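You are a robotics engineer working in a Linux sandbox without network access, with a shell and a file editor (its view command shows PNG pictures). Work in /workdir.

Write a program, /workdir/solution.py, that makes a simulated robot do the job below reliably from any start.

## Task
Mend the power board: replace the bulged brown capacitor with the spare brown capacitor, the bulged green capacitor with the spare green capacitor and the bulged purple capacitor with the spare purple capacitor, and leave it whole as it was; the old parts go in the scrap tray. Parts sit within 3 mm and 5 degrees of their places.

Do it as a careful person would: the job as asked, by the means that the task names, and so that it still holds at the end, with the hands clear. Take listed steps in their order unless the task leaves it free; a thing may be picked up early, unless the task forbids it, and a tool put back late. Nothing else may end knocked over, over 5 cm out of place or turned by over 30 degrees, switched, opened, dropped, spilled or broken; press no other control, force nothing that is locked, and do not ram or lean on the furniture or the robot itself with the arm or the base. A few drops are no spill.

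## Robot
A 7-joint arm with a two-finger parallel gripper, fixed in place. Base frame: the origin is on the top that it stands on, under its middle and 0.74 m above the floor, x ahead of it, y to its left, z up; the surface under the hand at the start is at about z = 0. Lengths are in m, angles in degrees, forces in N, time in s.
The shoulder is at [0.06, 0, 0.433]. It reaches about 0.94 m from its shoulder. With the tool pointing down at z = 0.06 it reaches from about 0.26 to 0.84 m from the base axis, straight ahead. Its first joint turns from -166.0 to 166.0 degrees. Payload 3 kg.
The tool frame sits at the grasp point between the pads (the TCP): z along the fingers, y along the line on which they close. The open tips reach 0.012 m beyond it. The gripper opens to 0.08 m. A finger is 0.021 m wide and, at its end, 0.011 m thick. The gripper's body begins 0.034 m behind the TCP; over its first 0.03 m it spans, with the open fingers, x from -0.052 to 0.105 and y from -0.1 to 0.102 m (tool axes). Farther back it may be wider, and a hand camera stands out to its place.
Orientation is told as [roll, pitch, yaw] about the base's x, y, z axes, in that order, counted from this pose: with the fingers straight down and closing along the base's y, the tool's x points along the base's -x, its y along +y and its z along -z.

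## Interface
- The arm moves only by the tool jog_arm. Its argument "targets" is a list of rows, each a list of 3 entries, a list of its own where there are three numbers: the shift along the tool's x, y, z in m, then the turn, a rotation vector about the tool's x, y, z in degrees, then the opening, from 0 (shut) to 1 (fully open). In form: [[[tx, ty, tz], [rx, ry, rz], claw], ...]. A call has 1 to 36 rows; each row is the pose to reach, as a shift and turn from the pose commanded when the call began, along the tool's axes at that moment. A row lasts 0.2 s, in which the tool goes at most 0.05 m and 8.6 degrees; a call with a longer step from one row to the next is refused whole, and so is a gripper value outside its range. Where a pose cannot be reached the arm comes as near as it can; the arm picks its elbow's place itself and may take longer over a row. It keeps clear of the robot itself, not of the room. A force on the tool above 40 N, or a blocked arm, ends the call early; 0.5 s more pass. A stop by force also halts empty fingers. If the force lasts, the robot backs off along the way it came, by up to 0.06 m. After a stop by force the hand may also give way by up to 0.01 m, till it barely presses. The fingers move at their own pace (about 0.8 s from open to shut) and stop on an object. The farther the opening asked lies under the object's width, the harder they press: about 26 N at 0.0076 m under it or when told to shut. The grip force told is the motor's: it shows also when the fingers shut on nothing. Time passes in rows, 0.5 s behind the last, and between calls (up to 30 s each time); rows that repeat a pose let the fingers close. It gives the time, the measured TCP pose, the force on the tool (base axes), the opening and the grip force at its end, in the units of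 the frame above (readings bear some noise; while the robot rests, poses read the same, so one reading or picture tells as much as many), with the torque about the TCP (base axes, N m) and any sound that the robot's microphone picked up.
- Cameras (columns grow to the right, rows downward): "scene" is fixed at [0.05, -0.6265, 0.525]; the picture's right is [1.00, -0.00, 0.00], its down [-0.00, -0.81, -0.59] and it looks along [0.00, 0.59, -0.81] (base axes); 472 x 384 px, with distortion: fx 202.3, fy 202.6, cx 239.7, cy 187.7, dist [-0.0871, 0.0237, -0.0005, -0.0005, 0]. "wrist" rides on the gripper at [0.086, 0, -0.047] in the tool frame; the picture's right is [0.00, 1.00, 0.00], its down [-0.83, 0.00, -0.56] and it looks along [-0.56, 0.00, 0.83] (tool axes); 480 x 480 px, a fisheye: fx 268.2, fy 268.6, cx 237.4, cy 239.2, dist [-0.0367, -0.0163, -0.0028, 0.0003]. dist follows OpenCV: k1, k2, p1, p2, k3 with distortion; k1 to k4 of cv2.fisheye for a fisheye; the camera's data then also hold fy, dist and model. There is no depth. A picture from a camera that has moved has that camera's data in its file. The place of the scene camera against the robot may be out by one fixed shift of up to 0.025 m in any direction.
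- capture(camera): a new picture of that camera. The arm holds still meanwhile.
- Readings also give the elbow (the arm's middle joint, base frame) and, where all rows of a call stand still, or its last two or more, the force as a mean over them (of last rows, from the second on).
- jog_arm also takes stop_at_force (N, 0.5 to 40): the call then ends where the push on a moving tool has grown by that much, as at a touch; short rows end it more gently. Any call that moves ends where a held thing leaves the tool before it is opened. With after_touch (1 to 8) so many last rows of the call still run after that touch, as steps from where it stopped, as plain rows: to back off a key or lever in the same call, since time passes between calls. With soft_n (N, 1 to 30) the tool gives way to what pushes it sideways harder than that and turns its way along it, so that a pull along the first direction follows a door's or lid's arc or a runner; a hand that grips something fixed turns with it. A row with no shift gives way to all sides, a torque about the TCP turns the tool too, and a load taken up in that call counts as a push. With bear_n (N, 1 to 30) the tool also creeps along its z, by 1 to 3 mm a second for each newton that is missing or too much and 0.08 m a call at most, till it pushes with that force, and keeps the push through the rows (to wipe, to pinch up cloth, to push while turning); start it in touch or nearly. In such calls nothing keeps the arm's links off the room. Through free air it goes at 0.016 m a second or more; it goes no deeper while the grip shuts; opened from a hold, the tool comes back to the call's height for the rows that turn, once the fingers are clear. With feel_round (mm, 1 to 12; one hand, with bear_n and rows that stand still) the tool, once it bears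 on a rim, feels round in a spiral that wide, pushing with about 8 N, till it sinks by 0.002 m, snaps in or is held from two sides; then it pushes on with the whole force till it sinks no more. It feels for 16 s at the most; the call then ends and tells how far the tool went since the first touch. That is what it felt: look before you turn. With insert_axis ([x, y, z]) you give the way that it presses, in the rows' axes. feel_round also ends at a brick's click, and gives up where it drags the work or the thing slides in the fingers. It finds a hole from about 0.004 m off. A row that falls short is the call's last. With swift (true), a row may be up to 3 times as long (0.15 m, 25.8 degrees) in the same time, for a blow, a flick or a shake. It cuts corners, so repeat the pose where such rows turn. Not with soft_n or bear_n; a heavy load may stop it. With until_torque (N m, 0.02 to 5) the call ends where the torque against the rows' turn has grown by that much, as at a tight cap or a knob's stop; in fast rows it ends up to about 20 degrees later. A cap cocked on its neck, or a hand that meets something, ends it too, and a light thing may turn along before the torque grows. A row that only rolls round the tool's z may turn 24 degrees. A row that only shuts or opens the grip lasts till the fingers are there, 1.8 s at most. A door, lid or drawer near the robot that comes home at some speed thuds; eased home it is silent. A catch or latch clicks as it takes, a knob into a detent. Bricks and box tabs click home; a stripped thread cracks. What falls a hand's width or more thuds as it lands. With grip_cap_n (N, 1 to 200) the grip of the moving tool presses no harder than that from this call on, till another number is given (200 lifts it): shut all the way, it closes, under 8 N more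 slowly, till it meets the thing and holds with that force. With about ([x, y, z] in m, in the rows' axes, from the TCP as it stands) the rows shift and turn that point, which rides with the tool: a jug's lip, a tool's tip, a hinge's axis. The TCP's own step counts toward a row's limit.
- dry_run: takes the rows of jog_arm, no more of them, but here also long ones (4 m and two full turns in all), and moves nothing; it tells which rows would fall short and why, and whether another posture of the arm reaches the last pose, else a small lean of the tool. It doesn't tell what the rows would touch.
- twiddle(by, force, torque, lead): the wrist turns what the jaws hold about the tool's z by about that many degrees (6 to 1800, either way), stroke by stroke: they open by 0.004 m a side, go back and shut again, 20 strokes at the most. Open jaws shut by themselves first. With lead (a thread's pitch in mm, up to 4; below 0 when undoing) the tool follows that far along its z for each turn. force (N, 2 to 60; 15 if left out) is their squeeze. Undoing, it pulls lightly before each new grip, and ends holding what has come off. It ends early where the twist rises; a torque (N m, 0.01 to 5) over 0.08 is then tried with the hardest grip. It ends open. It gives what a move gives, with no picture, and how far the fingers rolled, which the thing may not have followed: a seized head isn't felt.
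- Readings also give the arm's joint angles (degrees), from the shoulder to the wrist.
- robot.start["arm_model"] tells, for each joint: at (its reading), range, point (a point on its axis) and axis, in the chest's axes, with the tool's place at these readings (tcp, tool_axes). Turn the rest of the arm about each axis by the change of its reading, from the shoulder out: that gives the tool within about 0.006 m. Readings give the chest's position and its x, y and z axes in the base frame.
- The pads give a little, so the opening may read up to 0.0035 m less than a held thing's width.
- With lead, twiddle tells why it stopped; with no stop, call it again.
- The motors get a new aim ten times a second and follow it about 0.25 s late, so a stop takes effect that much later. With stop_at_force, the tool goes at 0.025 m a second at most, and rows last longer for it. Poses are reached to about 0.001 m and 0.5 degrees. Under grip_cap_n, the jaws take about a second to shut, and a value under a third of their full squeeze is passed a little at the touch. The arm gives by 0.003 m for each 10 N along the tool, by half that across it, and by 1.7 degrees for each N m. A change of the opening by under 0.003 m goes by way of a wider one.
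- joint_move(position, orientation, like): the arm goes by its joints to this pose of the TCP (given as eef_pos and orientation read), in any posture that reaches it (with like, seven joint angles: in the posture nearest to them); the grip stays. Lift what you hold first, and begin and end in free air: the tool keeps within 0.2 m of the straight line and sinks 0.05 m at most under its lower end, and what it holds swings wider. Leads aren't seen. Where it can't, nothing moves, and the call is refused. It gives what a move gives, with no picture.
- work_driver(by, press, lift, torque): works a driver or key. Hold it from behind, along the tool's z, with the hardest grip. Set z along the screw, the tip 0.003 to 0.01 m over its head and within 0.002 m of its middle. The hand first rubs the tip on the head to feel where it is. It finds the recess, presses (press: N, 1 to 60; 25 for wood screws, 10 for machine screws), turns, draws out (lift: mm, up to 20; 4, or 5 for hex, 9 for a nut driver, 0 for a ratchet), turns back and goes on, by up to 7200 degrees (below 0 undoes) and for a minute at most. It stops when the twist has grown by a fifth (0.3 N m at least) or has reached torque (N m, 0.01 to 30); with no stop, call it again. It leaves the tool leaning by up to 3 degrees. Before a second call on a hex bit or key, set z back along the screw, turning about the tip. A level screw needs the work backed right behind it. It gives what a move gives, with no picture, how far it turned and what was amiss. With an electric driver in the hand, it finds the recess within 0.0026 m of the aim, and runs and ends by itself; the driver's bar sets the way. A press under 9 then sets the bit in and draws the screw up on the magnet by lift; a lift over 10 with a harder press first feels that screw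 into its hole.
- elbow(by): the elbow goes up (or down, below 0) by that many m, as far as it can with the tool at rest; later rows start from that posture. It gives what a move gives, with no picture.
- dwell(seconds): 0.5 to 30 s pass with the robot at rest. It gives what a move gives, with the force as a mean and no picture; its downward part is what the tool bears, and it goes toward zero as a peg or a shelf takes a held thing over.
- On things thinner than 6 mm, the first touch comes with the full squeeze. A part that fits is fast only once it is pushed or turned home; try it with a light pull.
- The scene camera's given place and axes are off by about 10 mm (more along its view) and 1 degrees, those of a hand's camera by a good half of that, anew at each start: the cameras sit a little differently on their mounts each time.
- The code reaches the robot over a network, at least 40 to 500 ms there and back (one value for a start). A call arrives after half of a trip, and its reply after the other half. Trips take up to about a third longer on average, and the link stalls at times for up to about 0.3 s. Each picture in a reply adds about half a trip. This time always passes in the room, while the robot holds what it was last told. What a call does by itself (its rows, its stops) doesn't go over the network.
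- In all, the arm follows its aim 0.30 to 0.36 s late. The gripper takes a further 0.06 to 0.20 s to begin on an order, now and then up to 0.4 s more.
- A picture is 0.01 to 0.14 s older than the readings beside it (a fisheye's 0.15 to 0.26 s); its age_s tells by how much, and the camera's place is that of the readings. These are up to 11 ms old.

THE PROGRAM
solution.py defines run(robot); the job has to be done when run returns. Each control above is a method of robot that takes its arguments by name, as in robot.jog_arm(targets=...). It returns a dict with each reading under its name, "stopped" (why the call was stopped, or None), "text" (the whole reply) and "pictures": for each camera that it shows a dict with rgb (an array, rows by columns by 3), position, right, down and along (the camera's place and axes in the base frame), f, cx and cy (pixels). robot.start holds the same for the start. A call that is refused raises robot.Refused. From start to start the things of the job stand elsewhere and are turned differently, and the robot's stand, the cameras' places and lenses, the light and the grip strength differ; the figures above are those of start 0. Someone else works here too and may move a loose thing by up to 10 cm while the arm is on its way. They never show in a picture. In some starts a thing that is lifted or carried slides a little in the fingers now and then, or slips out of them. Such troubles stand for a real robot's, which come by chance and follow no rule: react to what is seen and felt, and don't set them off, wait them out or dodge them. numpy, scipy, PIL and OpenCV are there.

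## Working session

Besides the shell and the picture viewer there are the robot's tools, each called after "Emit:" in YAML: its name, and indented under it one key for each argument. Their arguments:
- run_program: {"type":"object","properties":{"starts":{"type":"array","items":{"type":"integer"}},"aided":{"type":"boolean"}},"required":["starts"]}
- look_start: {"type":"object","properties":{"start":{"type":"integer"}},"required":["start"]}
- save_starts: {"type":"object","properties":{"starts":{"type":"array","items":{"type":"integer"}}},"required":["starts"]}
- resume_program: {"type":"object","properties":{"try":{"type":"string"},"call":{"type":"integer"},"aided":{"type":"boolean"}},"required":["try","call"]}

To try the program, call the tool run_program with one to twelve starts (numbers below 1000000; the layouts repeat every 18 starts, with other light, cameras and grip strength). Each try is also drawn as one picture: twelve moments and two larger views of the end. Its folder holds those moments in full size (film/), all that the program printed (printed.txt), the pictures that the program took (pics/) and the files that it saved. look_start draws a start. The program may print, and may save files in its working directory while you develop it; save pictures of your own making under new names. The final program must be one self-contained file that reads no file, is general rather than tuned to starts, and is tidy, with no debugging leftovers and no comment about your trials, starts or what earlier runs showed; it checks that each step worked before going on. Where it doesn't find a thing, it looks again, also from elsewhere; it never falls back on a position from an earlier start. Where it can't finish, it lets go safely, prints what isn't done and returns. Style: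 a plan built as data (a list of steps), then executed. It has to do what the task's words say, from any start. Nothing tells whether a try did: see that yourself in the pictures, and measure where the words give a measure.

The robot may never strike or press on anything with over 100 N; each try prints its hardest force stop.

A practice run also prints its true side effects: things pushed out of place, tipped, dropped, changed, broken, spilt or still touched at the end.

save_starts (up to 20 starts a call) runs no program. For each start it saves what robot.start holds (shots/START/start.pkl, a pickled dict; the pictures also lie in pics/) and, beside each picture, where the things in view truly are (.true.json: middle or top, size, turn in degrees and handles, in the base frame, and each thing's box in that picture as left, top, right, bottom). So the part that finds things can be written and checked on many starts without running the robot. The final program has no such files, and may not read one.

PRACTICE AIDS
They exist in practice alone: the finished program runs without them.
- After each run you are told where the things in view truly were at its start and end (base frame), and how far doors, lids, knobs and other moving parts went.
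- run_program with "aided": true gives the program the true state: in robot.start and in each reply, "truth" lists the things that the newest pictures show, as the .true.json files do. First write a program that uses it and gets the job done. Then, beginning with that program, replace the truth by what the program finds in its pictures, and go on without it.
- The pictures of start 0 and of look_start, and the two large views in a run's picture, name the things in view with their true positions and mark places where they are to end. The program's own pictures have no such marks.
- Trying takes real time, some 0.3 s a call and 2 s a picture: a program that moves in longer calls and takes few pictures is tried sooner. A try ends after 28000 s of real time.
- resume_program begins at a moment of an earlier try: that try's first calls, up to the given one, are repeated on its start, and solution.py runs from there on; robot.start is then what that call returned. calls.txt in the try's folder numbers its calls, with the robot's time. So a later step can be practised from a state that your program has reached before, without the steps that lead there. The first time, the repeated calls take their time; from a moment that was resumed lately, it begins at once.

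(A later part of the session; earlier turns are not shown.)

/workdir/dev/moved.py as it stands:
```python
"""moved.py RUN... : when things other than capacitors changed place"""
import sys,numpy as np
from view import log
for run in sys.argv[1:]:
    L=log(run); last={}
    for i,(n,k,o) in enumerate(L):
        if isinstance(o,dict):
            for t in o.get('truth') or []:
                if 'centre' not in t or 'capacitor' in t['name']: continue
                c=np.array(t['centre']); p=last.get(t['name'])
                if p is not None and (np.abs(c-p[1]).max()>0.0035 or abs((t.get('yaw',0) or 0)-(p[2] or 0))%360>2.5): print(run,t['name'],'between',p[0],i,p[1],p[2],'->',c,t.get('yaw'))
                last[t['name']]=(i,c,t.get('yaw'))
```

Emit:
run_program:
  starts: [18,19,20,21,22,23,24,25,26,27,28,30]
  aided: true

```text
start 18: the program ran to its end; ended at 1037 s after 696 calls; force stops 0; side effects: none; picture: runs/041_start18/film.png
truly, at the start (base frame, m): dead power board middle [0.132, -0.31, 0.031], turned -88.0 degrees; spare brown capacitor middle [-0.025, -0.457, 0.009], turned 95.0 degrees; spare green capacitor middle [0.081, -0.522, 0.008], turned -114.0 degrees; spare purple capacitor middle [0.057, -0.653, 0.006], turned 5.0 degrees; bulged brown capacitor middle [0.095, -0.282, 0.045], turned -88.0 degrees; bulged green capacitor middle [0.136, -0.356, 0.041], turned -88.0 degrees; bulged purple capacitor middle [0.099, -0.392, 0.039], turned -88.0 degrees; scrap top [0.168, -0.542, 0.004], turned -92.0 degrees; repair leaflet middle [0.417, -0.479, 0.133], turned -80.0 degrees; scrap tray middle [0.168, -0.542, 0.014], turned -92.0 degrees; dust blower middle [0.313, -0.735, 0.059], turned 90.0 degrees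; dusting brush middle [0.383, -0.73, 0.065], turned 90.0 degrees; orange plug middle [0.328, -0.216, 0.009], turned -90.0 degrees; spares tray middle [-0.028, -0.593, 0.007], turned -105.0 degrees; swab tube middle [0.313, -0.805, 0.047], turned -90.0 degrees; red plug middle [0.328, -0.181, 0.009], turned -90.0 degrees
truly, at the end (base frame, m): dead power board middle [0.132, -0.31, 0.031], turned -88.0 degrees; spare brown capacitor middle [0.095, -0.282, 0.043], turned -88.0 degrees; spare green capacitor middle [0.136, -0.357, 0.04], turned -88.0 degrees; spare purple capacitor middle [0.1, -0.392, 0.038], turned -88.0 degrees; bulged brown capacitor middle [0.183, -0.547, 0.013], turned 121.0 degrees; bulged green capacitor middle [0.185, -0.511, 0.012], turned -104.0 degrees; bulged purple capacitor middle [0.166, -0.581, 0.01], turned -118.0 degrees; scrap top [0.168, -0.542, 0.004], turned -92.0 degrees; scrap tray middle [0.168, -0.542, 0.014], turned -92.0 degrees; orange plug middle [0.328, -0.216, 0.009], turned -90.0 degrees; red plug middle [0.328, -0.181, 0.009], turned -90.0 degrees; repair leaflet middle [0.417, -0.479, 0.133], turned -80.0 degrees; spares tray middle [-0.028, -0.593, 0.007], turned -106.0 degrees; purple plug middle [0.328, -0.146, 0.009], turned -90.0 degrees; pink plug middle [0.328, -0.111, 0.009], turned -90.0 degrees; white plug middle [0.328, -0.076, 0.009], turned -90.0 degrees
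12 of 12 cpu 71 MB 292 ['the holes for the green capacitor do not show', 'the holes for the green capacitor do not show', 'the holes for the green capacitor do not show', 'the holes for the green capacitor do not show', 'the holes for the green capacitor do not show', 'the holes for the green capacitor do not show', 'the legs of the spare purple capacitor do not go in']

start 19: the program ran to its end; ended at 624 s after 487 calls; force stops 0; side effects: none; picture: runs/041_start19/film.png
truly, at the start (base frame, m): dead power board middle [0.276, 0.129, 0.031], turned 22.0 degrees; spare brown capacitor middle [0.607, 0.282, 0.009], turned -49.0 degrees; spare green capacitor middle [0.524, 0.257, 0.008], turned 29.0 degrees; spare purple capacitor middle [0.587, 0.34, 0.006], turned -93.0 degrees; bulged brown capacitor middle [0.262, 0.084, 0.045], turned 22.0 degrees; bulged green capacitor middle [0.318, 0.148, 0.041], turned 22.0 degrees; bulged purple capacitor middle [0.364, 0.125, 0.039], turned 22.0 degrees; scrap top [0.418, 0.41, 0.004], turned 36.0 degrees; spares tray middle [0.469, 0.283, 0.007], turned 47.0 degrees
truly, at the end (base frame, m): dead power board middle [0.276, 0.129, 0.031], turned 22.0 degrees; spare brown capacitor middle [0.262, 0.084, 0.043], turned 22.0 degrees; spare green capacitor middle [0.319, 0.148, 0.04], turned 22.0 degrees; spare purple capacitor middle [0.365, 0.125, 0.038], turned 22.0 degrees; bulged brown capacitor middle [0.389, 0.415, 0.013], turned -107.0 degrees; bulged green capacitor middle [0.431, 0.424, 0.012], turned 29.0 degrees; bulged purple capacitor middle [0.408, 0.381, 0.01], turned -74.0 degrees; scrap top [0.418, 0.411, 0.004], turned 36.0 degrees; spares tray middle [0.469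, 0.281, 0.007], turned 48.0 degrees; scrap tray middle [0.418, 0.411, 0.014], turned 36.0 degrees; orange plug middle [0.027, 0.279, 0.009], turned 45.0 degrees; red plug middle [0.002, 0.254, 0.009], turned 45.0 degrees; purple plug middle [-0.023, 0.229, 0.009], turned 45.0 degrees; repair leaflet middle [0.169, 0.516, 0.133], turned 40.0 degrees; pink plug middle [-0.047, 0.204, 0.009], turned 45.0 degrees; white plug middle [-0.072, 0.18, 0.009], turned 45.0 degrees
12 of 12 cpu 46 MB 274 []

start 20: the program ran to its end; ended at 702 s after 558 calls; force stops 0; side effects: none; picture: runs/041_start20/film.png
truly, at the start (base frame, m): dead power board middle [0.304, -0.003, 0.031], turned -19.0 degrees; spare brown capacitor middle [0.698, -0.089, 0.009], turned 180.0 degrees; spare green capacitor middle [0.484, -0.149, 0.023], turned -55.0 degrees; spare purple capacitor middle [0.632, -0.053, 0.006], turned -173.0 degrees; bulged brown capacitor middle [0.264, -0.028, 0.045], turned -19.0 degrees; bulged green capacitor middle [0.349, -0.016, 0.041], turned -19.0 degrees; bulged purple capacitor middle [0.368, -0.063, 0.039], turned -19.0 degrees; scrap top [0.57, 0.069, 0.004], turned -24.0 degrees; scrap tray middle [0.57, 0.069, 0.014], turned -24.0 degrees; repair leaflet middle [0.472, 0.301, 0.133], turned -5.0 degrees; spares tray middle [0.552, -0.136, 0.007], turned 6.0 degrees; dust blower middle [0.735, 0.213, 0.059], turned 180.0 degrees; dusting brush middle [0.73, 0.283, 0.065], turned 180.0 degrees; swab tube middle [0.805, 0.213, 0.047], turned 0.0 degrees
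truly, at the end (base frame, m): dead power board middle [0.304, -0.003, 0.031], turned -19.0 degrees; spare brown capacitor middle [0.264, -0.028, 0.043], turned -19.0 degrees; spare green capacitor middle [0.349, -0.017, 0.04], turned -19.0 degrees; spare purple capacitor middle [0.368, -0.063, 0.038], turned -19.0 degrees; bulged brown capacitor middle [0.578, 0.049, 0.013], turned -150.0 degrees; bulged green capacitor middle [0.546, 0.065, 0.012], turned -150.0 degrees; bulged purple capacitor middle [0.598, 0.065, 0.01], turned 60.0 degrees; scrap top [0.57, 0.069, 0.004], turned -24.0 degrees; scrap tray middle [0.57, 0.069, 0.014], turned -24.0 degrees; spares tray middle [0.553, -0.136, 0.007], turned 6.0 degrees; orange plug middle [0.216, 0.228, 0.009], turned 0.0 degrees; repair leaflet middle [0.472, 0.301, 0.133], turned -5.0 degrees; red plug middle [0.181, 0.228, 0.009], turned 0.0 degrees; purple plug middle [0.146, 0.228, 0.009], turned 0.0 degrees; pink plug middle [0.111, 0.228, 0.009], turned 0.0 degrees; orange lead middle [0.216, 0.341, 0.006]
12 of 12 cpu 52 MB 278 ['the arm finds no clear way there']

start 21: the program ran to its end; ended at 574 s after 513 calls; force stops 0; side effects: none; picture: runs/041_start21/film.png
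truly, at the start (base frame, m): dead power board middle [0.233, -0.183, 0.031], turned -46.0 degrees; spare brown capacitor middle [0.2, -0.361, 0.009], turned -30.0 degrees; spare green capacitor middle [0.034, -0.301, 0.008], turned 129.0 degrees; spare purple capacitor middle [0.276, -0.518, 0.006], turned 17.0 degrees; bulged brown capacitor middle [0.186, -0.186, 0.045], turned -46.0 degrees; bulged green capacitor middle [0.267, -0.215, 0.041], turned -46.0 degrees; bulged purple capacitor middle [0.263, -0.265, 0.039], turned -46.0 degrees; scrap top [0.417, -0.323, 0.004], turned -49.0 degrees; repair leaflet middle [0.505, -0.105, 0.133], turned -49.0 degrees; scrap tray middle [0.417, -0.323, 0.014], turned -49.0 degrees; dust blower middle [0.635, -0.334, 0.059], turned 135.0 degrees; dusting brush middle [0.681, -0.281, 0.065], turned 135.0 degrees; spares tray middle [0.339, -0.46, 0.007], turned -48.0 degrees; swab tube middle [0.684, -0.383, 0.047], turned -45.0 degrees; screen spray middle [0.73, -0.33, 0.062], turned -45.0 degrees
truly, at the end (base frame, m): dead power board middle [0.233, -0.183, 0.031], turned -46.0 degrees; spare brown capacitor middle [0.186, -0.186, 0.043], turned -46.0 degrees; spare green capacitor middle [0.267, -0.215, 0.04], turned -46.0 degrees; spare purple capacitor middle [0.262, -0.265, 0.038], turned -46.0 degrees; bulged brown capacitor middle [0.433, -0.315, 0.013], turned 122.0 degrees; bulged green capacitor middle [0.408, -0.273, 0.012], turned -16.0 degrees; bulged purple capacitor middle [0.436, -0.374, 0.01], turned -161.0 degrees; scrap top [0.417, -0.323, 0.004], turned -49.0 degrees; scrap tray middle [0.417, -0.323, 0.014], turned -49.0 degrees; repair leaflet middle [0.505, -0.105, 0.133], turned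 -49.0 degrees; orange plug middle [0.279, 0.044, 0.009], turned -45.0 degrees; spares tray middle [0.339, -0.459, 0.007], turned -49.0 degrees; red plug middle [0.254, 0.069, 0.009], turned -45.0 degrees; purple plug middle [0.229, 0.093, 0.009], turned -45.0 degrees; pink plug middle [0.204, 0.118, 0.009], turned -45.0 degrees; orange lead middle [0.359, 0.124, 0.006]
12 of 12 cpu 51 MB 276 []

start 22: the program ran to its end; ended at 690 s after 502 calls; force stops 0; side effects: none; picture: runs/041_start22/film.png
truly, at the start (base frame, m): dead power board middle [0.304, -0.046, 0.031], turned 8.0 degrees; spare brown capacitor middle [0.464, 0.087, 0.009], turned -92.0 degrees; spare green capacitor middle [0.538, -0.181, 0.008], turned -151.0 degrees; spare purple capacitor middle [0.458, -0.186, 0.006], turned 157.0 degrees; bulged brown capacitor middle [0.279, -0.085, 0.045], turned 8.0 degrees; bulged green capacitor middle [0.349, -0.038, 0.041], turned 8.0 degrees; bulged purple capacitor middle [0.388, -0.071, 0.039], turned 8.0 degrees; scrap top [0.569, 0.054, 0.004], turned -1.0 degrees; spares tray middle [0.603, -0.078, 0.007], turned 4.0 degrees
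truly, at the end (base frame, m): dead power board middle [0.304, -0.046, 0.031], turned 8.0 degrees; spare brown capacitor middle [0.279, -0.085, 0.043], turned 8.0 degrees; spare green capacitor middle [0.349, -0.038, 0.04], turned 8.0 degrees; spare purple capacitor middle [0.388, -0.071, 0.038], turned 8.0 degrees; bulged brown capacitor middle [0.568, 0.043, 0.013], turned 125.0 degrees; bulged green capacitor middle [0.536, 0.078, 0.012], turned -17.0 degrees; scrap top [0.57, 0.054, 0.004], turned -1.0 degrees; scrap tray middle [0.57, 0.054, 0.014], turned -1.0 degrees; spares tray middle [0.603, -0.08, 0.007], turned 4.0 degrees; repair leaflet middle [0.478, 0.262, 0.133], turned 8.0 degrees; orange plug middle [0.216, 0.228, 0.009], turned 0.0 degrees; red plug middle [0.181, 0.228, 0.009], turned 0.0 degrees; purple plug middle [0.146, 0.228, 0.009], turned 0.0 degrees; pink plug middle [0.111, 0.228, 0.009], turned 0.0 degrees
12 of 12 cpu 50 MB 276 []

start 23: the program ran to its end; ended at 642 s after 523 calls; force stops 0; side effects: none; picture: runs/041_start23/film.png
truly, at the start (base frame, m): dead power board middle [0.297, 0.108, 0.031], turned -24.0 degrees; spare brown capacitor middle [0.459, -0.021, 0.009], turned -19.0 degrees; spare green capacitor middle [0.724, 0.064, 0.008], turned 37.0 degrees; spare purple capacitor middle [0.422, -0.048, 0.006], turned -91.0 degrees; bulged brown capacitor middle [0.255, 0.087, 0.045], turned -24.0 degrees; bulged green capacitor middle [0.34, 0.091, 0.041], turned -24.0 degrees; bulged purple capacitor middle [0.356, 0.043, 0.039], turned -24.0 degrees; scrap top [0.589, 0.175, 0.004], turned -9.0 degrees; spares tray middle [0.562, 0.012, 0.007], turned 5.0 degrees
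truly, at the end (base frame, m): dead power board middle [0.297, 0.108, 0.031], turned -24.0 degrees; spare brown capacitor middle [0.255, 0.087, 0.043], turned -24.0 degrees; spare green capacitor middle [0.34, 0.091, 0.04], turned -24.0 degrees; spare purple capacitor middle [0.356, 0.043, 0.038], turned -24.0 degrees; bulged brown capacitor middle [0.613, 0.158, 0.013], turned -150.0 degrees; bulged green capacitor middle [0.59, 0.202, 0.012], turned 121.0 degrees; bulged purple capacitor middle [0.543, 0.171, 0.01], turned -113.0 degrees; scrap top [0.589, 0.175, 0.004], turned -9.0 degrees; spares tray middle [0.562, 0.011, 0.007], turned 4.0 degrees; orange plug middle [0.216, 0.328, 0.009], turned 0.0 degrees; scrap tray middle [0.589, 0.175, 0.014], turned -9.0 degrees; repair leaflet middle [0.475, 0.38, 0.133], turned 5.0 degrees; red plug middle [0.181, 0.328, 0.009], turned 0.0 degrees; purple plug middle [0.146, 0.328, 0.009], turned 0.0 degrees; pink plug middle [0.111, 0.328, 0.009], turned 0.0 degrees; white plug middle [0.076, 0.328, 0.009], turned 0.0 degrees
12 of 12 cpu 49 MB 276 []

start 24: the program ran to its end; ended at 696 s after 549 calls; force stops 0; side effects: none; picture: runs/041_start24/film.png
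truly, at the start (base frame, m): dead power board middle [0.328, 0.121, 0.031], turned -22.0 degrees; spare brown capacitor middle [0.579, 0.069, 0.009], turned -22.0 degrees; spare green capacitor middle [0.619, -0.068, 0.008], turned 172.0 degrees; spare purple capacitor middle [0.391, -0.032, 0.006], turned -15.0 degrees; bulged brown capacitor middle [0.287, 0.099, 0.045], turned -22.0 degrees; bulged green capacitor middle [0.371, 0.106, 0.041], turned -22.0 degrees; bulged purple capacitor middle [0.389, 0.058, 0.039], turned -22.0 degrees; scrap top [0.599, 0.162, 0.004], turned 2.0 degrees; scrap tray middle [0.599, 0.162, 0.014], turned 2.0 degrees; spares tray middle [0.555, 0.003, 0.007], turned 0.0 degrees; repair leaflet middle [0.483, 0.385, 0.133], turned 4.0 degrees; dust blower middle [0.735, 0.313, 0.059], turned 180.0 degrees; dusting brush middle [0.73, 0.383, 0.065], turned 180.0 degrees; swab tube middle [0.805, 0.313, 0.047], turned 0.0 degrees; screen spray middle [0.8, 0.383, 0.062], turned 0.0 degrees
truly, at the end (base frame, m): dead power board middle [0.328, 0.121, 0.031], turned -22.0 degrees; spare brown capacitor middle [0.287, 0.099, 0.043], turned -22.0 degrees; spare green capacitor middle [0.372, 0.106, 0.04], turned -22.0 degrees; spare purple capacitor middle [0.389, 0.058, 0.038], turned -22.0 degrees; bulged brown capacitor middle [0.579, 0.144, 0.013], turned 166.0 degrees; bulged green capacitor middle [0.626, 0.164, 0.012], turned 31.0 degrees; bulged purple capacitor middle [0.555, 0.172, 0.01], turned 65.0 degrees; scrap top [0.599, 0.162, 0.004], turned 2.0 degrees; spares tray middle [0.555, 0.003, 0.007], turned 0.0 degrees; scrap tray middle [0.599, 0.162, 0.014], turned 2.0 degrees; repair leaflet middle [0.483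, 0.385, 0.133], turned 4.0 degrees; orange plug middle [0.216, 0.328, 0.009], turned 0.0 degrees; red plug middle [0.181, 0.328, 0.009], turned 0.0 degrees; purple plug middle [0.146, 0.328, 0.009], turned 0.0 degrees; pink plug middle [0.111, 0.328, 0.009], turned 0.0 degrees; orange lead middle [0.216, 0.441, 0.006]
12 of 12 cpu 52 MB 276 []

start 25: the program ran to its end; ended at 376 s after 232 calls; force stops 0; side effects: none; picture: runs/041_start25/film.png
truly, at the start (base frame, m): dead power board middle [0.298, 0.02, 0.031], turned -13.0 degrees; spare brown capacitor middle [0.697, -0.048, 0.009], turned -95.0 degrees; spare green capacitor middle [0.68, -0.182, 0.008], turned -118.0 degrees; spare purple capacitor middle [0.778, -0.008, 0.007], turned -16.0 degrees; bulged brown capacitor middle [0.26, -0.008, 0.045], turned -13.0 degrees; bulged green capacitor middle [0.343, 0.012, 0.041], turned -13.0 degrees; bulged purple capacitor middle [0.368, -0.033, 0.039], turned -13.0 degrees; scrap top [0.526, 0.048, 0.004], turned 13.0 degrees; spares tray middle [0.525, -0.096, 0.007], turned -2.0 degrees
truly, at the end (base frame, m): dead power board middle [0.298, 0.02, 0.031], turned -13.0 degrees; spare brown capacitor middle [0.697, -0.048, 0.009], turned -95.0 degrees; spare green capacitor middle [0.68, -0.182, 0.008], turned -118.0 degrees; spare purple capacitor middle [0.778, -0.008, 0.007], turned -16.0 degrees; bulged brown capacitor middle [0.515, 0.063, 0.013], turned 165.0 degrees; bulged green capacitor middle [0.343, 0.012, 0.041], turned -13.0 degrees; bulged purple capacitor middle [0.368, -0.033, 0.039], turned -13.0 degrees; scrap top [0.526, 0.048, 0.004], turned 13.0 degrees; spares tray middle [0.525, -0.096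, 0.007], turned -2.0 degrees; scrap tray middle [0.526, 0.048, 0.014], turned 13.0 degrees; orange plug middle [0.216, 0.228, 0.009], turned 0.0 degrees; repair leaflet middle [0.472, 0.282, 0.133], turned 6.0 degrees; red plug middle [0.181, 0.228, 0.009], turned 0.0 degrees; purple plug middle [0.146, 0.228, 0.009], turned 0.0 degrees; pink plug middle [0.111, 0.228, 0.009], turned 0.0 degrees; white plug middle [0.076, 0.228, 0.009], turned 0.0 degrees
5 of 12 cpu 46 MB 253 ['the views of the board do not agree', 'the bulged brown capacitor is not in the scrap tray', 'the bulged brown capacitor is no longer where it was', 'the hand has no room at the capacitor', 'the hand has no room at the capacitor', 'the hand has no room at the capacitor', 'the hand has no room at the capacitor', 'the hand has no room at the capacitor', 'the hand has no room at the capacitor', 'Not done: put the bulged brown capacitor in the scrap tray; seat the spare brown capacitor; put the bulged green capacitor in the scrap tray; seat the spare green capacitor; put the bulged purple capacitor in the scrap tray; seat the spare purple capacitor; check the mended board']

start 26: the program ran to its end; ended at 639 s after 471 calls; force stops 0; side effects: none; picture: runs/041_start26/film.png
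truly, at the start (base frame, m): dead power board middle [0.31, 0.024, 0.031], turned 34.0 degrees; spare brown capacitor middle [0.586, -0.118, 0.009], turned -59.0 degrees; spare green capacitor middle [0.531, -0.127, 0.008], turned -117.0 degrees; spare purple capacitor middle [0.709, -0.033, 0.007], turned 149.0 degrees; bulged brown capacitor middle [0.305, -0.022, 0.045], turned 34.0 degrees; bulged green capacitor middle [0.348, 0.051, 0.041], turned 34.0 degrees; bulged purple capacitor middle [0.397, 0.038, 0.039], turned 34.0 degrees; scrap top [0.569, 0.096, 0.004], turned 7.0 degrees; spares tray middle [0.574, -0.042, 0.007], turned 4.0 degrees; scrap tray middle [0.569, 0.096, 0.014], turned 7.0 degrees
truly, at the end (base frame, m): dead power board middle [0.31, 0.024, 0.031], turned 34.0 degrees; spare brown capacitor middle [0.305, -0.023, 0.043], turned 34.0 degrees; spare green capacitor middle [0.348, 0.052, 0.04], turned 34.0 degrees; spare purple capacitor middle [0.397, 0.039, 0.038], turned 34.0 degrees; bulged brown capacitor middle [0.538, 0.085, 0.013], turned -60.0 degrees; bulged green capacitor middle [0.581, 0.131, 0.012], turned -21.0 degrees; bulged purple capacitor middle [0.606, 0.095, 0.01], turned 21.0 degrees; scrap top [0.569, 0.096, 0.004], turned 7.0 degrees; scrap tray middle [0.569, 0.096, 0.014], turned 7.0 degrees; spares tray middle [0.574, -0.041, 0.007], turned 4.0 degrees; repair leaflet middle [0.472, 0.327, 0.133], turned -4.0 degrees; orange plug middle [0.216, 0.278, 0.009], turned 0.0 degrees; red plug middle [0.181, 0.278, 0.009], turned 0.0 degrees; purple plug middle [0.146, 0.278, 0.009], turned 0.0 degrees; pink plug middle [0.111, 0.278, 0.009], turned 0.0 degrees; orange lead middle [0.216, 0.391, 0.006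]
12 of 12 cpu 45 MB 274 []

start 27: the program ran to its end; ended at 582 s after 447 calls; force stops 0; side effects: none; picture: runs/041_start27/film.png
truly, at the start (base frame, m): dead power board middle [0.3, 0.088, 0.031], turned -4.0 degrees; spare brown capacitor middle [0.506, 0.004, 0.009], turned -36.0 degrees; spare green capacitor middle [0.576, 0.04, 0.023], turned -70.0 degrees; spare purple capacitor middle [0.457, -0.018, 0.006], turned -90.0 degrees; bulged brown capacitor middle [0.268, 0.054, 0.045], turned -4.0 degrees; bulged green capacitor middle [0.346, 0.086, 0.041], turned -4.0 degrees; bulged purple capacitor middle [0.377, 0.046, 0.039], turned -4.0 degrees; scrap top [0.525, 0.175, 0.004], turned 0.0 degrees; scrap tray middle [0.525, 0.175, 0.014], turned 0.0 degrees; spares tray middle [0.607, 0.006, 0.007], turned 2.0 degrees; repair leaflet middle [0.481, 0.37, 0.133], turned -5.0 degrees
truly, at the end (base frame, m): dead power board middle [0.3, 0.088, 0.031], turned -4.0 degrees; spare brown capacitor middle [0.267, 0.054, 0.043], turned -4.0 degrees; spare green capacitor middle [0.345, 0.086, 0.04], turned -4.0 degrees; spare purple capacitor middle [0.378, 0.046, 0.038], turned -4.0 degrees; bulged brown capacitor middle [0.542, 0.171, 0.013], turned -105.0 degrees; bulged green capacitor middle [0.507, 0.157, 0.012], turned -104.0 degrees; bulged purple capacitor middle [0.485, 0.176, 0.01], turned 148.0 degrees; scrap top [0.525, 0.175, 0.004], turned 0.0 degrees; scrap tray middle [0.525, 0.175, 0.014], turned 0.0 degrees; orange plug middle [0.216, 0.328, 0.009], turned 0.0 degrees; repair leaflet middle [0.481, 0.37, 0.133], turned -5.0 degrees; red plug middle [0.181, 0.328, 0.009], turned 0.0 degrees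; spares tray middle [0.606, 0.007, 0.007], turned 5.0 degrees; purple plug middle [0.146, 0.328, 0.009], turned 0.0 degrees; pink plug middle [0.111, 0.328, 0.009], turned 0.0 degrees; white plug middle [0.076, 0.328, 0.009], turned 0.0 degrees
12 of 12 cpu 43 MB 275 []

start 28: the program ran to its end; ended at 541 s after 445 calls; force stops 0; side effects: none; picture: runs/041_start28/film.png
truly, at the start (base frame, m): dead power board middle [0.321, 0.03, 0.031], turned 22.0 degrees; spare brown capacitor middle [0.526, -0.162, 0.009], turned -85.0 degrees; spare green capacitor middle [0.69, -0.095, 0.008], turned -149.0 degrees; spare purple capacitor middle [0.771, -0.044, 0.007], turned -45.0 degrees; bulged brown capacitor middle [0.306, -0.015, 0.045], turned 22.0 degrees; bulged green capacitor middle [0.363, 0.048, 0.041], turned 22.0 degrees; bulged purple capacitor middle [0.409, 0.025, 0.039], turned 22.0 degrees; scrap top [0.598, 0.025, 0.004], turned 168.0 degrees; spares tray middle [0.555, -0.097, 0.007], turned 0.0 degrees
truly, at the end (base frame, m): dead power board middle [0.321, 0.029, 0.031], turned 22.0 degrees; spare brown capacitor middle [0.306, -0.015, 0.043], turned 22.0 degrees; spare green capacitor middle [0.363, 0.048, 0.04], turned 22.0 degrees; spare purple capacitor middle [0.409, 0.025, 0.038], turned 22.0 degrees; bulged brown capacitor middle [0.639, 0.019, 0.013], turned -59.0 degrees; bulged green capacitor middle [0.572, 0.032, 0.012], turned 0.0 degrees; scrap top [0.598, 0.025, 0.004], turned 168.0 degrees; spares tray middle [0.555, -0.097, 0.007], turned 0.0 degrees; scrap tray middle [0.598, 0.025, 0.014], turned 168.0 degrees; repair leaflet middle [0.482, 0.297, 0.133], turned -7.0 degrees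; orange plug middle [0.216, 0.228, 0.009], turned 0.0 degrees; red plug middle [0.181, 0.228, 0.009], turned 0.0 degrees; purple plug middle [0.146, 0.228, 0.009], turned 0.0 degrees; pink plug middle [0.111, 0.228, 0.009], turned 0.0 degrees; orange lead middle [0.216, 0.341, 0.006]; red lead middle [0.181, 0.341, 0.006]
12 of 12 cpu 40 MB 273 []

start 30: the program ran to its end; ended at 634 s after 460 calls; force stops 0; side effects: none; picture: runs/041_start30/film.png
truly, at the start (base frame, m): dead power board middle [0.276, -0.156, 0.031], turned -77.0 degrees; spare brown capacitor middle [0.419, -0.527, 0.009], turned 133.0 degrees; spare green capacitor middle [0.382, -0.328, 0.023], turned -107.0 degrees; spare purple capacitor middle [0.43, -0.353, 0.006], turned -4.0 degrees; bulged brown capacitor middle [0.234, -0.135, 0.045], turned -77.0 degrees; bulged green capacitor middle [0.289, -0.2, 0.041], turned -77.0 degrees; bulged purple capacitor middle [0.259, -0.242, 0.039], turned -77.0 degrees; scrap top [0.517, -0.274, 0.004], turned -32.0 degrees; repair leaflet middle [0.618, -0.059, 0.133], turned -53.0 degrees; orange plug middle [0.385, 0.079, 0.009], turned -45.0 degrees; red plug middle [0.36, 0.104, 0.009], turned -45.0 degrees; orange lead middle [0.465, 0.159, 0.006]; purple plug middle [0.335, 0.129, 0.009], turned -45.0 degrees; red lead middle [0.44, 0.184, 0.006]; purple lead middle [0.415, 0.209, 0.006]; pink plug middle [0.31, 0.153, 0.009], turned -45.0 degrees
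truly, at the end (base frame, m): dead power board middle [0.276, -0.156, 0.031], turned -77.0 degrees; spare brown capacitor middle [0.234, -0.135, 0.043], turned -77.0 degrees; spare green capacitor middle [0.289, -0.201, 0.04], turned -77.0 degrees; spare purple capacitor middle [0.259, -0.242, 0.038], turned -77.0 degrees; bulged brown capacitor middle [0.502, -0.258, 0.013], turned 45.0 degrees; bulged green capacitor middle [0.572, -0.277, 0.012], turned 77.0 degrees; bulged purple capacitor middle [0.531, -0.309, 0.01], turned 113.0 degrees; scrap top [0.517, -0.274, 0.004], turned -32.0 degrees; spares tray middle [0.393, -0.388, 0.007], turned -45.0 degrees; scrap tray middle [0.517, -0.274, 0.014], turned -32.0 degrees; orange plug middle [0.385, 0.079, 0.009], turned -45.0 degrees; red plug middle [0.36, 0.104, 0.009], turned -45.0 degrees; repair leaflet middle [0.618, -0.059, 0.133], turned -53.0 degrees; purple plug middle [0.335, 0.129, 0.009], turned -45.0 degrees; pink plug middle [0.31, 0.153, 0.009], turned -45.0 degrees; white plug middle [0.286, 0.178, 0.009], turned -45.0 degrees
12 of 12 cpu 41 MB 272 []
```

```bash
cd /workdir/dev; python tr.py 041_start25 -q | cut -c1-220 | head -90; python moved.py 041_start{18,19,20,21,22,23,24,25,26,27,28,30}
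```

```text
1 == look_over_table ()
5 == survey (0)
18     find_slab block([284.7  16.7] 167.1)
19     find_slab block([ 520.8 -100.3] 178.2)
20     find_slab block([515.3  44.6] 12.4)
21 >>> Done: find the board, the trays and the leaflet
22 == calibrate_camera ()
28   dry: would fall short: row 1 (row 1: joint 5, 6, 7 at its end (1 is at the shoulder); short by 0.004 m and 34.0 degrees; another posture of the arm reaches
34   dry: would fall short: row 1 (row 1: the arm would meet the robot's body; short by 0.013 m and 37.0 degrees; another posture of the arm reaches the last po
45 == find_again (board)
46   dry: would fall short: row 1 (row 1: joint 5, 6 at its end (1 is at the shoulder); short by 0.07 m and 73.0 degrees; another posture of the arm reaches the
52     find_slab block([284.7  16.9] 167.1)
53 >>> the views of the board do not agree
54 == recover ()
56 == calibrate_camera ()
61   dry: would fall short: row 1 (row 1: joint 4 at its end (1 is at the shoulder); short by 0.015 m and 22.0 degrees; another posture of the arm reaches the l
63 joint_move REFUSED it found no way there; nothing moved
65 joint_move REFUSED it found no way there; nothing moved
66 joint_move REFUSED it found no way there; nothing moved
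67 joint_move REFUSED it found no way there; nothing moved
68 joint_move REFUSED it found no way there; nothing moved
69 joint_move REFUSED it found no way there; nothing moved
70 joint_move REFUSED it found no way there; nothing moved
71 joint_move REFUSED it found no way there; nothing moved
72 joint_move REFUSED it found no way there; nothing moved
73   dry: would fall short: row 1 (row 1: joint 4 at its end (1 is at the shoulder); short by 0.012 m and 2.0 degrees; no clear posture reaches the last pose fr
80   dry: would fall short: row 1 (row 1: the arm would meet the robot's body; short by 0.022 m and 152.0 degrees; another posture of the arm reaches the last p
98     find_slab block([298.2  18.7] 167.6)
99     find_slab block([527.  -96.6] -1.3)
100     find_slab block([526.2  48.5] 13.0)
101 >>> Done: measure the board and find the bulged capacitors
102 == find_spare (brown)
103 == inspect ((spare brown) [703.8 -44.5   9. ])
104   dry: would fall short: row 1 (row 1: joint 5, 6 at its end (1 is at the shoulder); short by 0.317 m and 60.0 degrees; another posture of the arm reaches th
114     fit_can (can(brown [699.6 -48.4   9.6] -4) 0.806)
116 >>> Done: find the spare brown capacitor
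117 == find_spare (green)
118 == inspect ((spare green) [ 684.2 -182.3    8. ])
127     fit_can (can(green [ 682.8 -183.6    7.4] 153) 0.829)
129 >>> Done: find the spare green capacitor
130 == find_spare (purple)
131 == inspect ((spare purple) [777.7  -2.8   6.5])
140     fit_can (can(purple [778.6  -5.9   7.4] 74) 0.574)
142 >>> Done: find the spare purple capacitor
143 == take_out_old (brown)
156   c115 t188 jog_a  [259.7  -8.3  71.1] [  0   0 138] F [ 1.2 -0.5  0. ] op16.6 pop 
160     find_holes ([260.1  -8.1  29.8] 1.01)
161 == scrap_old (brown)
173 == inspect ((bulged brown) [509.1  44.5  38. ])
182     fit_can (can(brown [519.5  63.8   9.3] 74) 0.2)
183     fit_can (can(brown [485.6 -57.9   6.1] 179) 0.0891)
184     fit_can (can(brown [484.9 -58.4   5.9] 1) 0.0899)
185     fit_can (can(brown [404.4  66.2  11.5] 151) 0.222)
186 == survey (0)
199 == inspect ((bulged brown) [701.5 -50.    9. ])
208     fit_can (can(brown [585.  -69.9   4.8] U) -0.583)
209     fit_can (can(brown [772.2  -6.2   9.4] U) -0.435)
210 == inspect ((bulged brown) [804.  205.6   9. ])
215     fit_can (can(brown [863.5 174.7  16. ] U) 0.106)
216     fit_can (can(brown [810.2 228.3  16. ] U) 2.89e-06)
217     fit_can (can(brown [691.6 212.3   9. ] 171) 0.157)
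218 == inspect ((bulged brown) [577.2 -65.4   9. ])
227     fit_can (can(brown [556.8   6.2  -3.3] 19) -0.406)
228 == inspect ((bulged brown) [297.3  20.3  29.8])
243     fit_can (can(brown [275.9  99.8   3.6] -13) 0.237)
244     fit_can (can(brown [382.1   0.2  38.3] 141) -0.138)
245     fit_can (can(brown [330.6 -23.4  45.8] U) -0.119)
246     fit_can (can(brown [377.    5.2  41.2] U) 0.0412)
247 == inspect ((bulged brown) [526.2  48.5  28. ])
248   dry: would fall short: row 1 (row 1: joint 5, 6 at its end (1 is at the shoulder); short by 0.193 m and 65.0 degrees; another posture of the arm reaches th
260     fit_can (can(brown [517.3  66.2   7.4] 73) 0.216)
261     fit_can (can(brown [412.4  43.2  14.7] 76) 0.317)
263 >>> the bulged brown capacitor is not in the scrap tray
264 == recover ()
266 == take_out_old (brown)
267 == pick_up ((bulged brown))
268 == drags ((bulged brown))
276     fit_can (can(brown [407.6  38.1  14.7] -96) 0.29)
277 >>> the bulged brown capacitor is no longer where it was
278 == recover ()
281 == take_out_old (brown)
282 == inspect ((bulged brown) [412.4  43.2  14.7])
293     fit_can (can(brown [369.4 -15.7  30. ] 77) -0.139)
294     fit_can (can(brown [341.   69.8   9. ] 162) 0.326)
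296 == pick_up ((bulged brown))
297 == drags ((bulged brown))
298 >>> the hand has no room at the capacitor
299 == recover ()
302 == take_out_old (brown)
303 == pick_up ((bulged brown))
041_start20 spares tray between 427 428 [ 0.552 -0.134  0.01 ] 7.0 -> [ 0.55  -0.136  0.018] 6.0
041_start20 spares tray between 428 429 [ 0.55  -0.136  0.018] 6.0 -> [ 0.551 -0.136  0.007] 6.0
041_start27 spares tray between 318 319 [0.608 0.005 0.008] 2.0 -> [0.606 0.008 0.022] 6.0
041_start27 spares tray between 319 320 [0.606 0.008 0.022] 6.0 -> [0.606 0.007 0.007] 4.0
```

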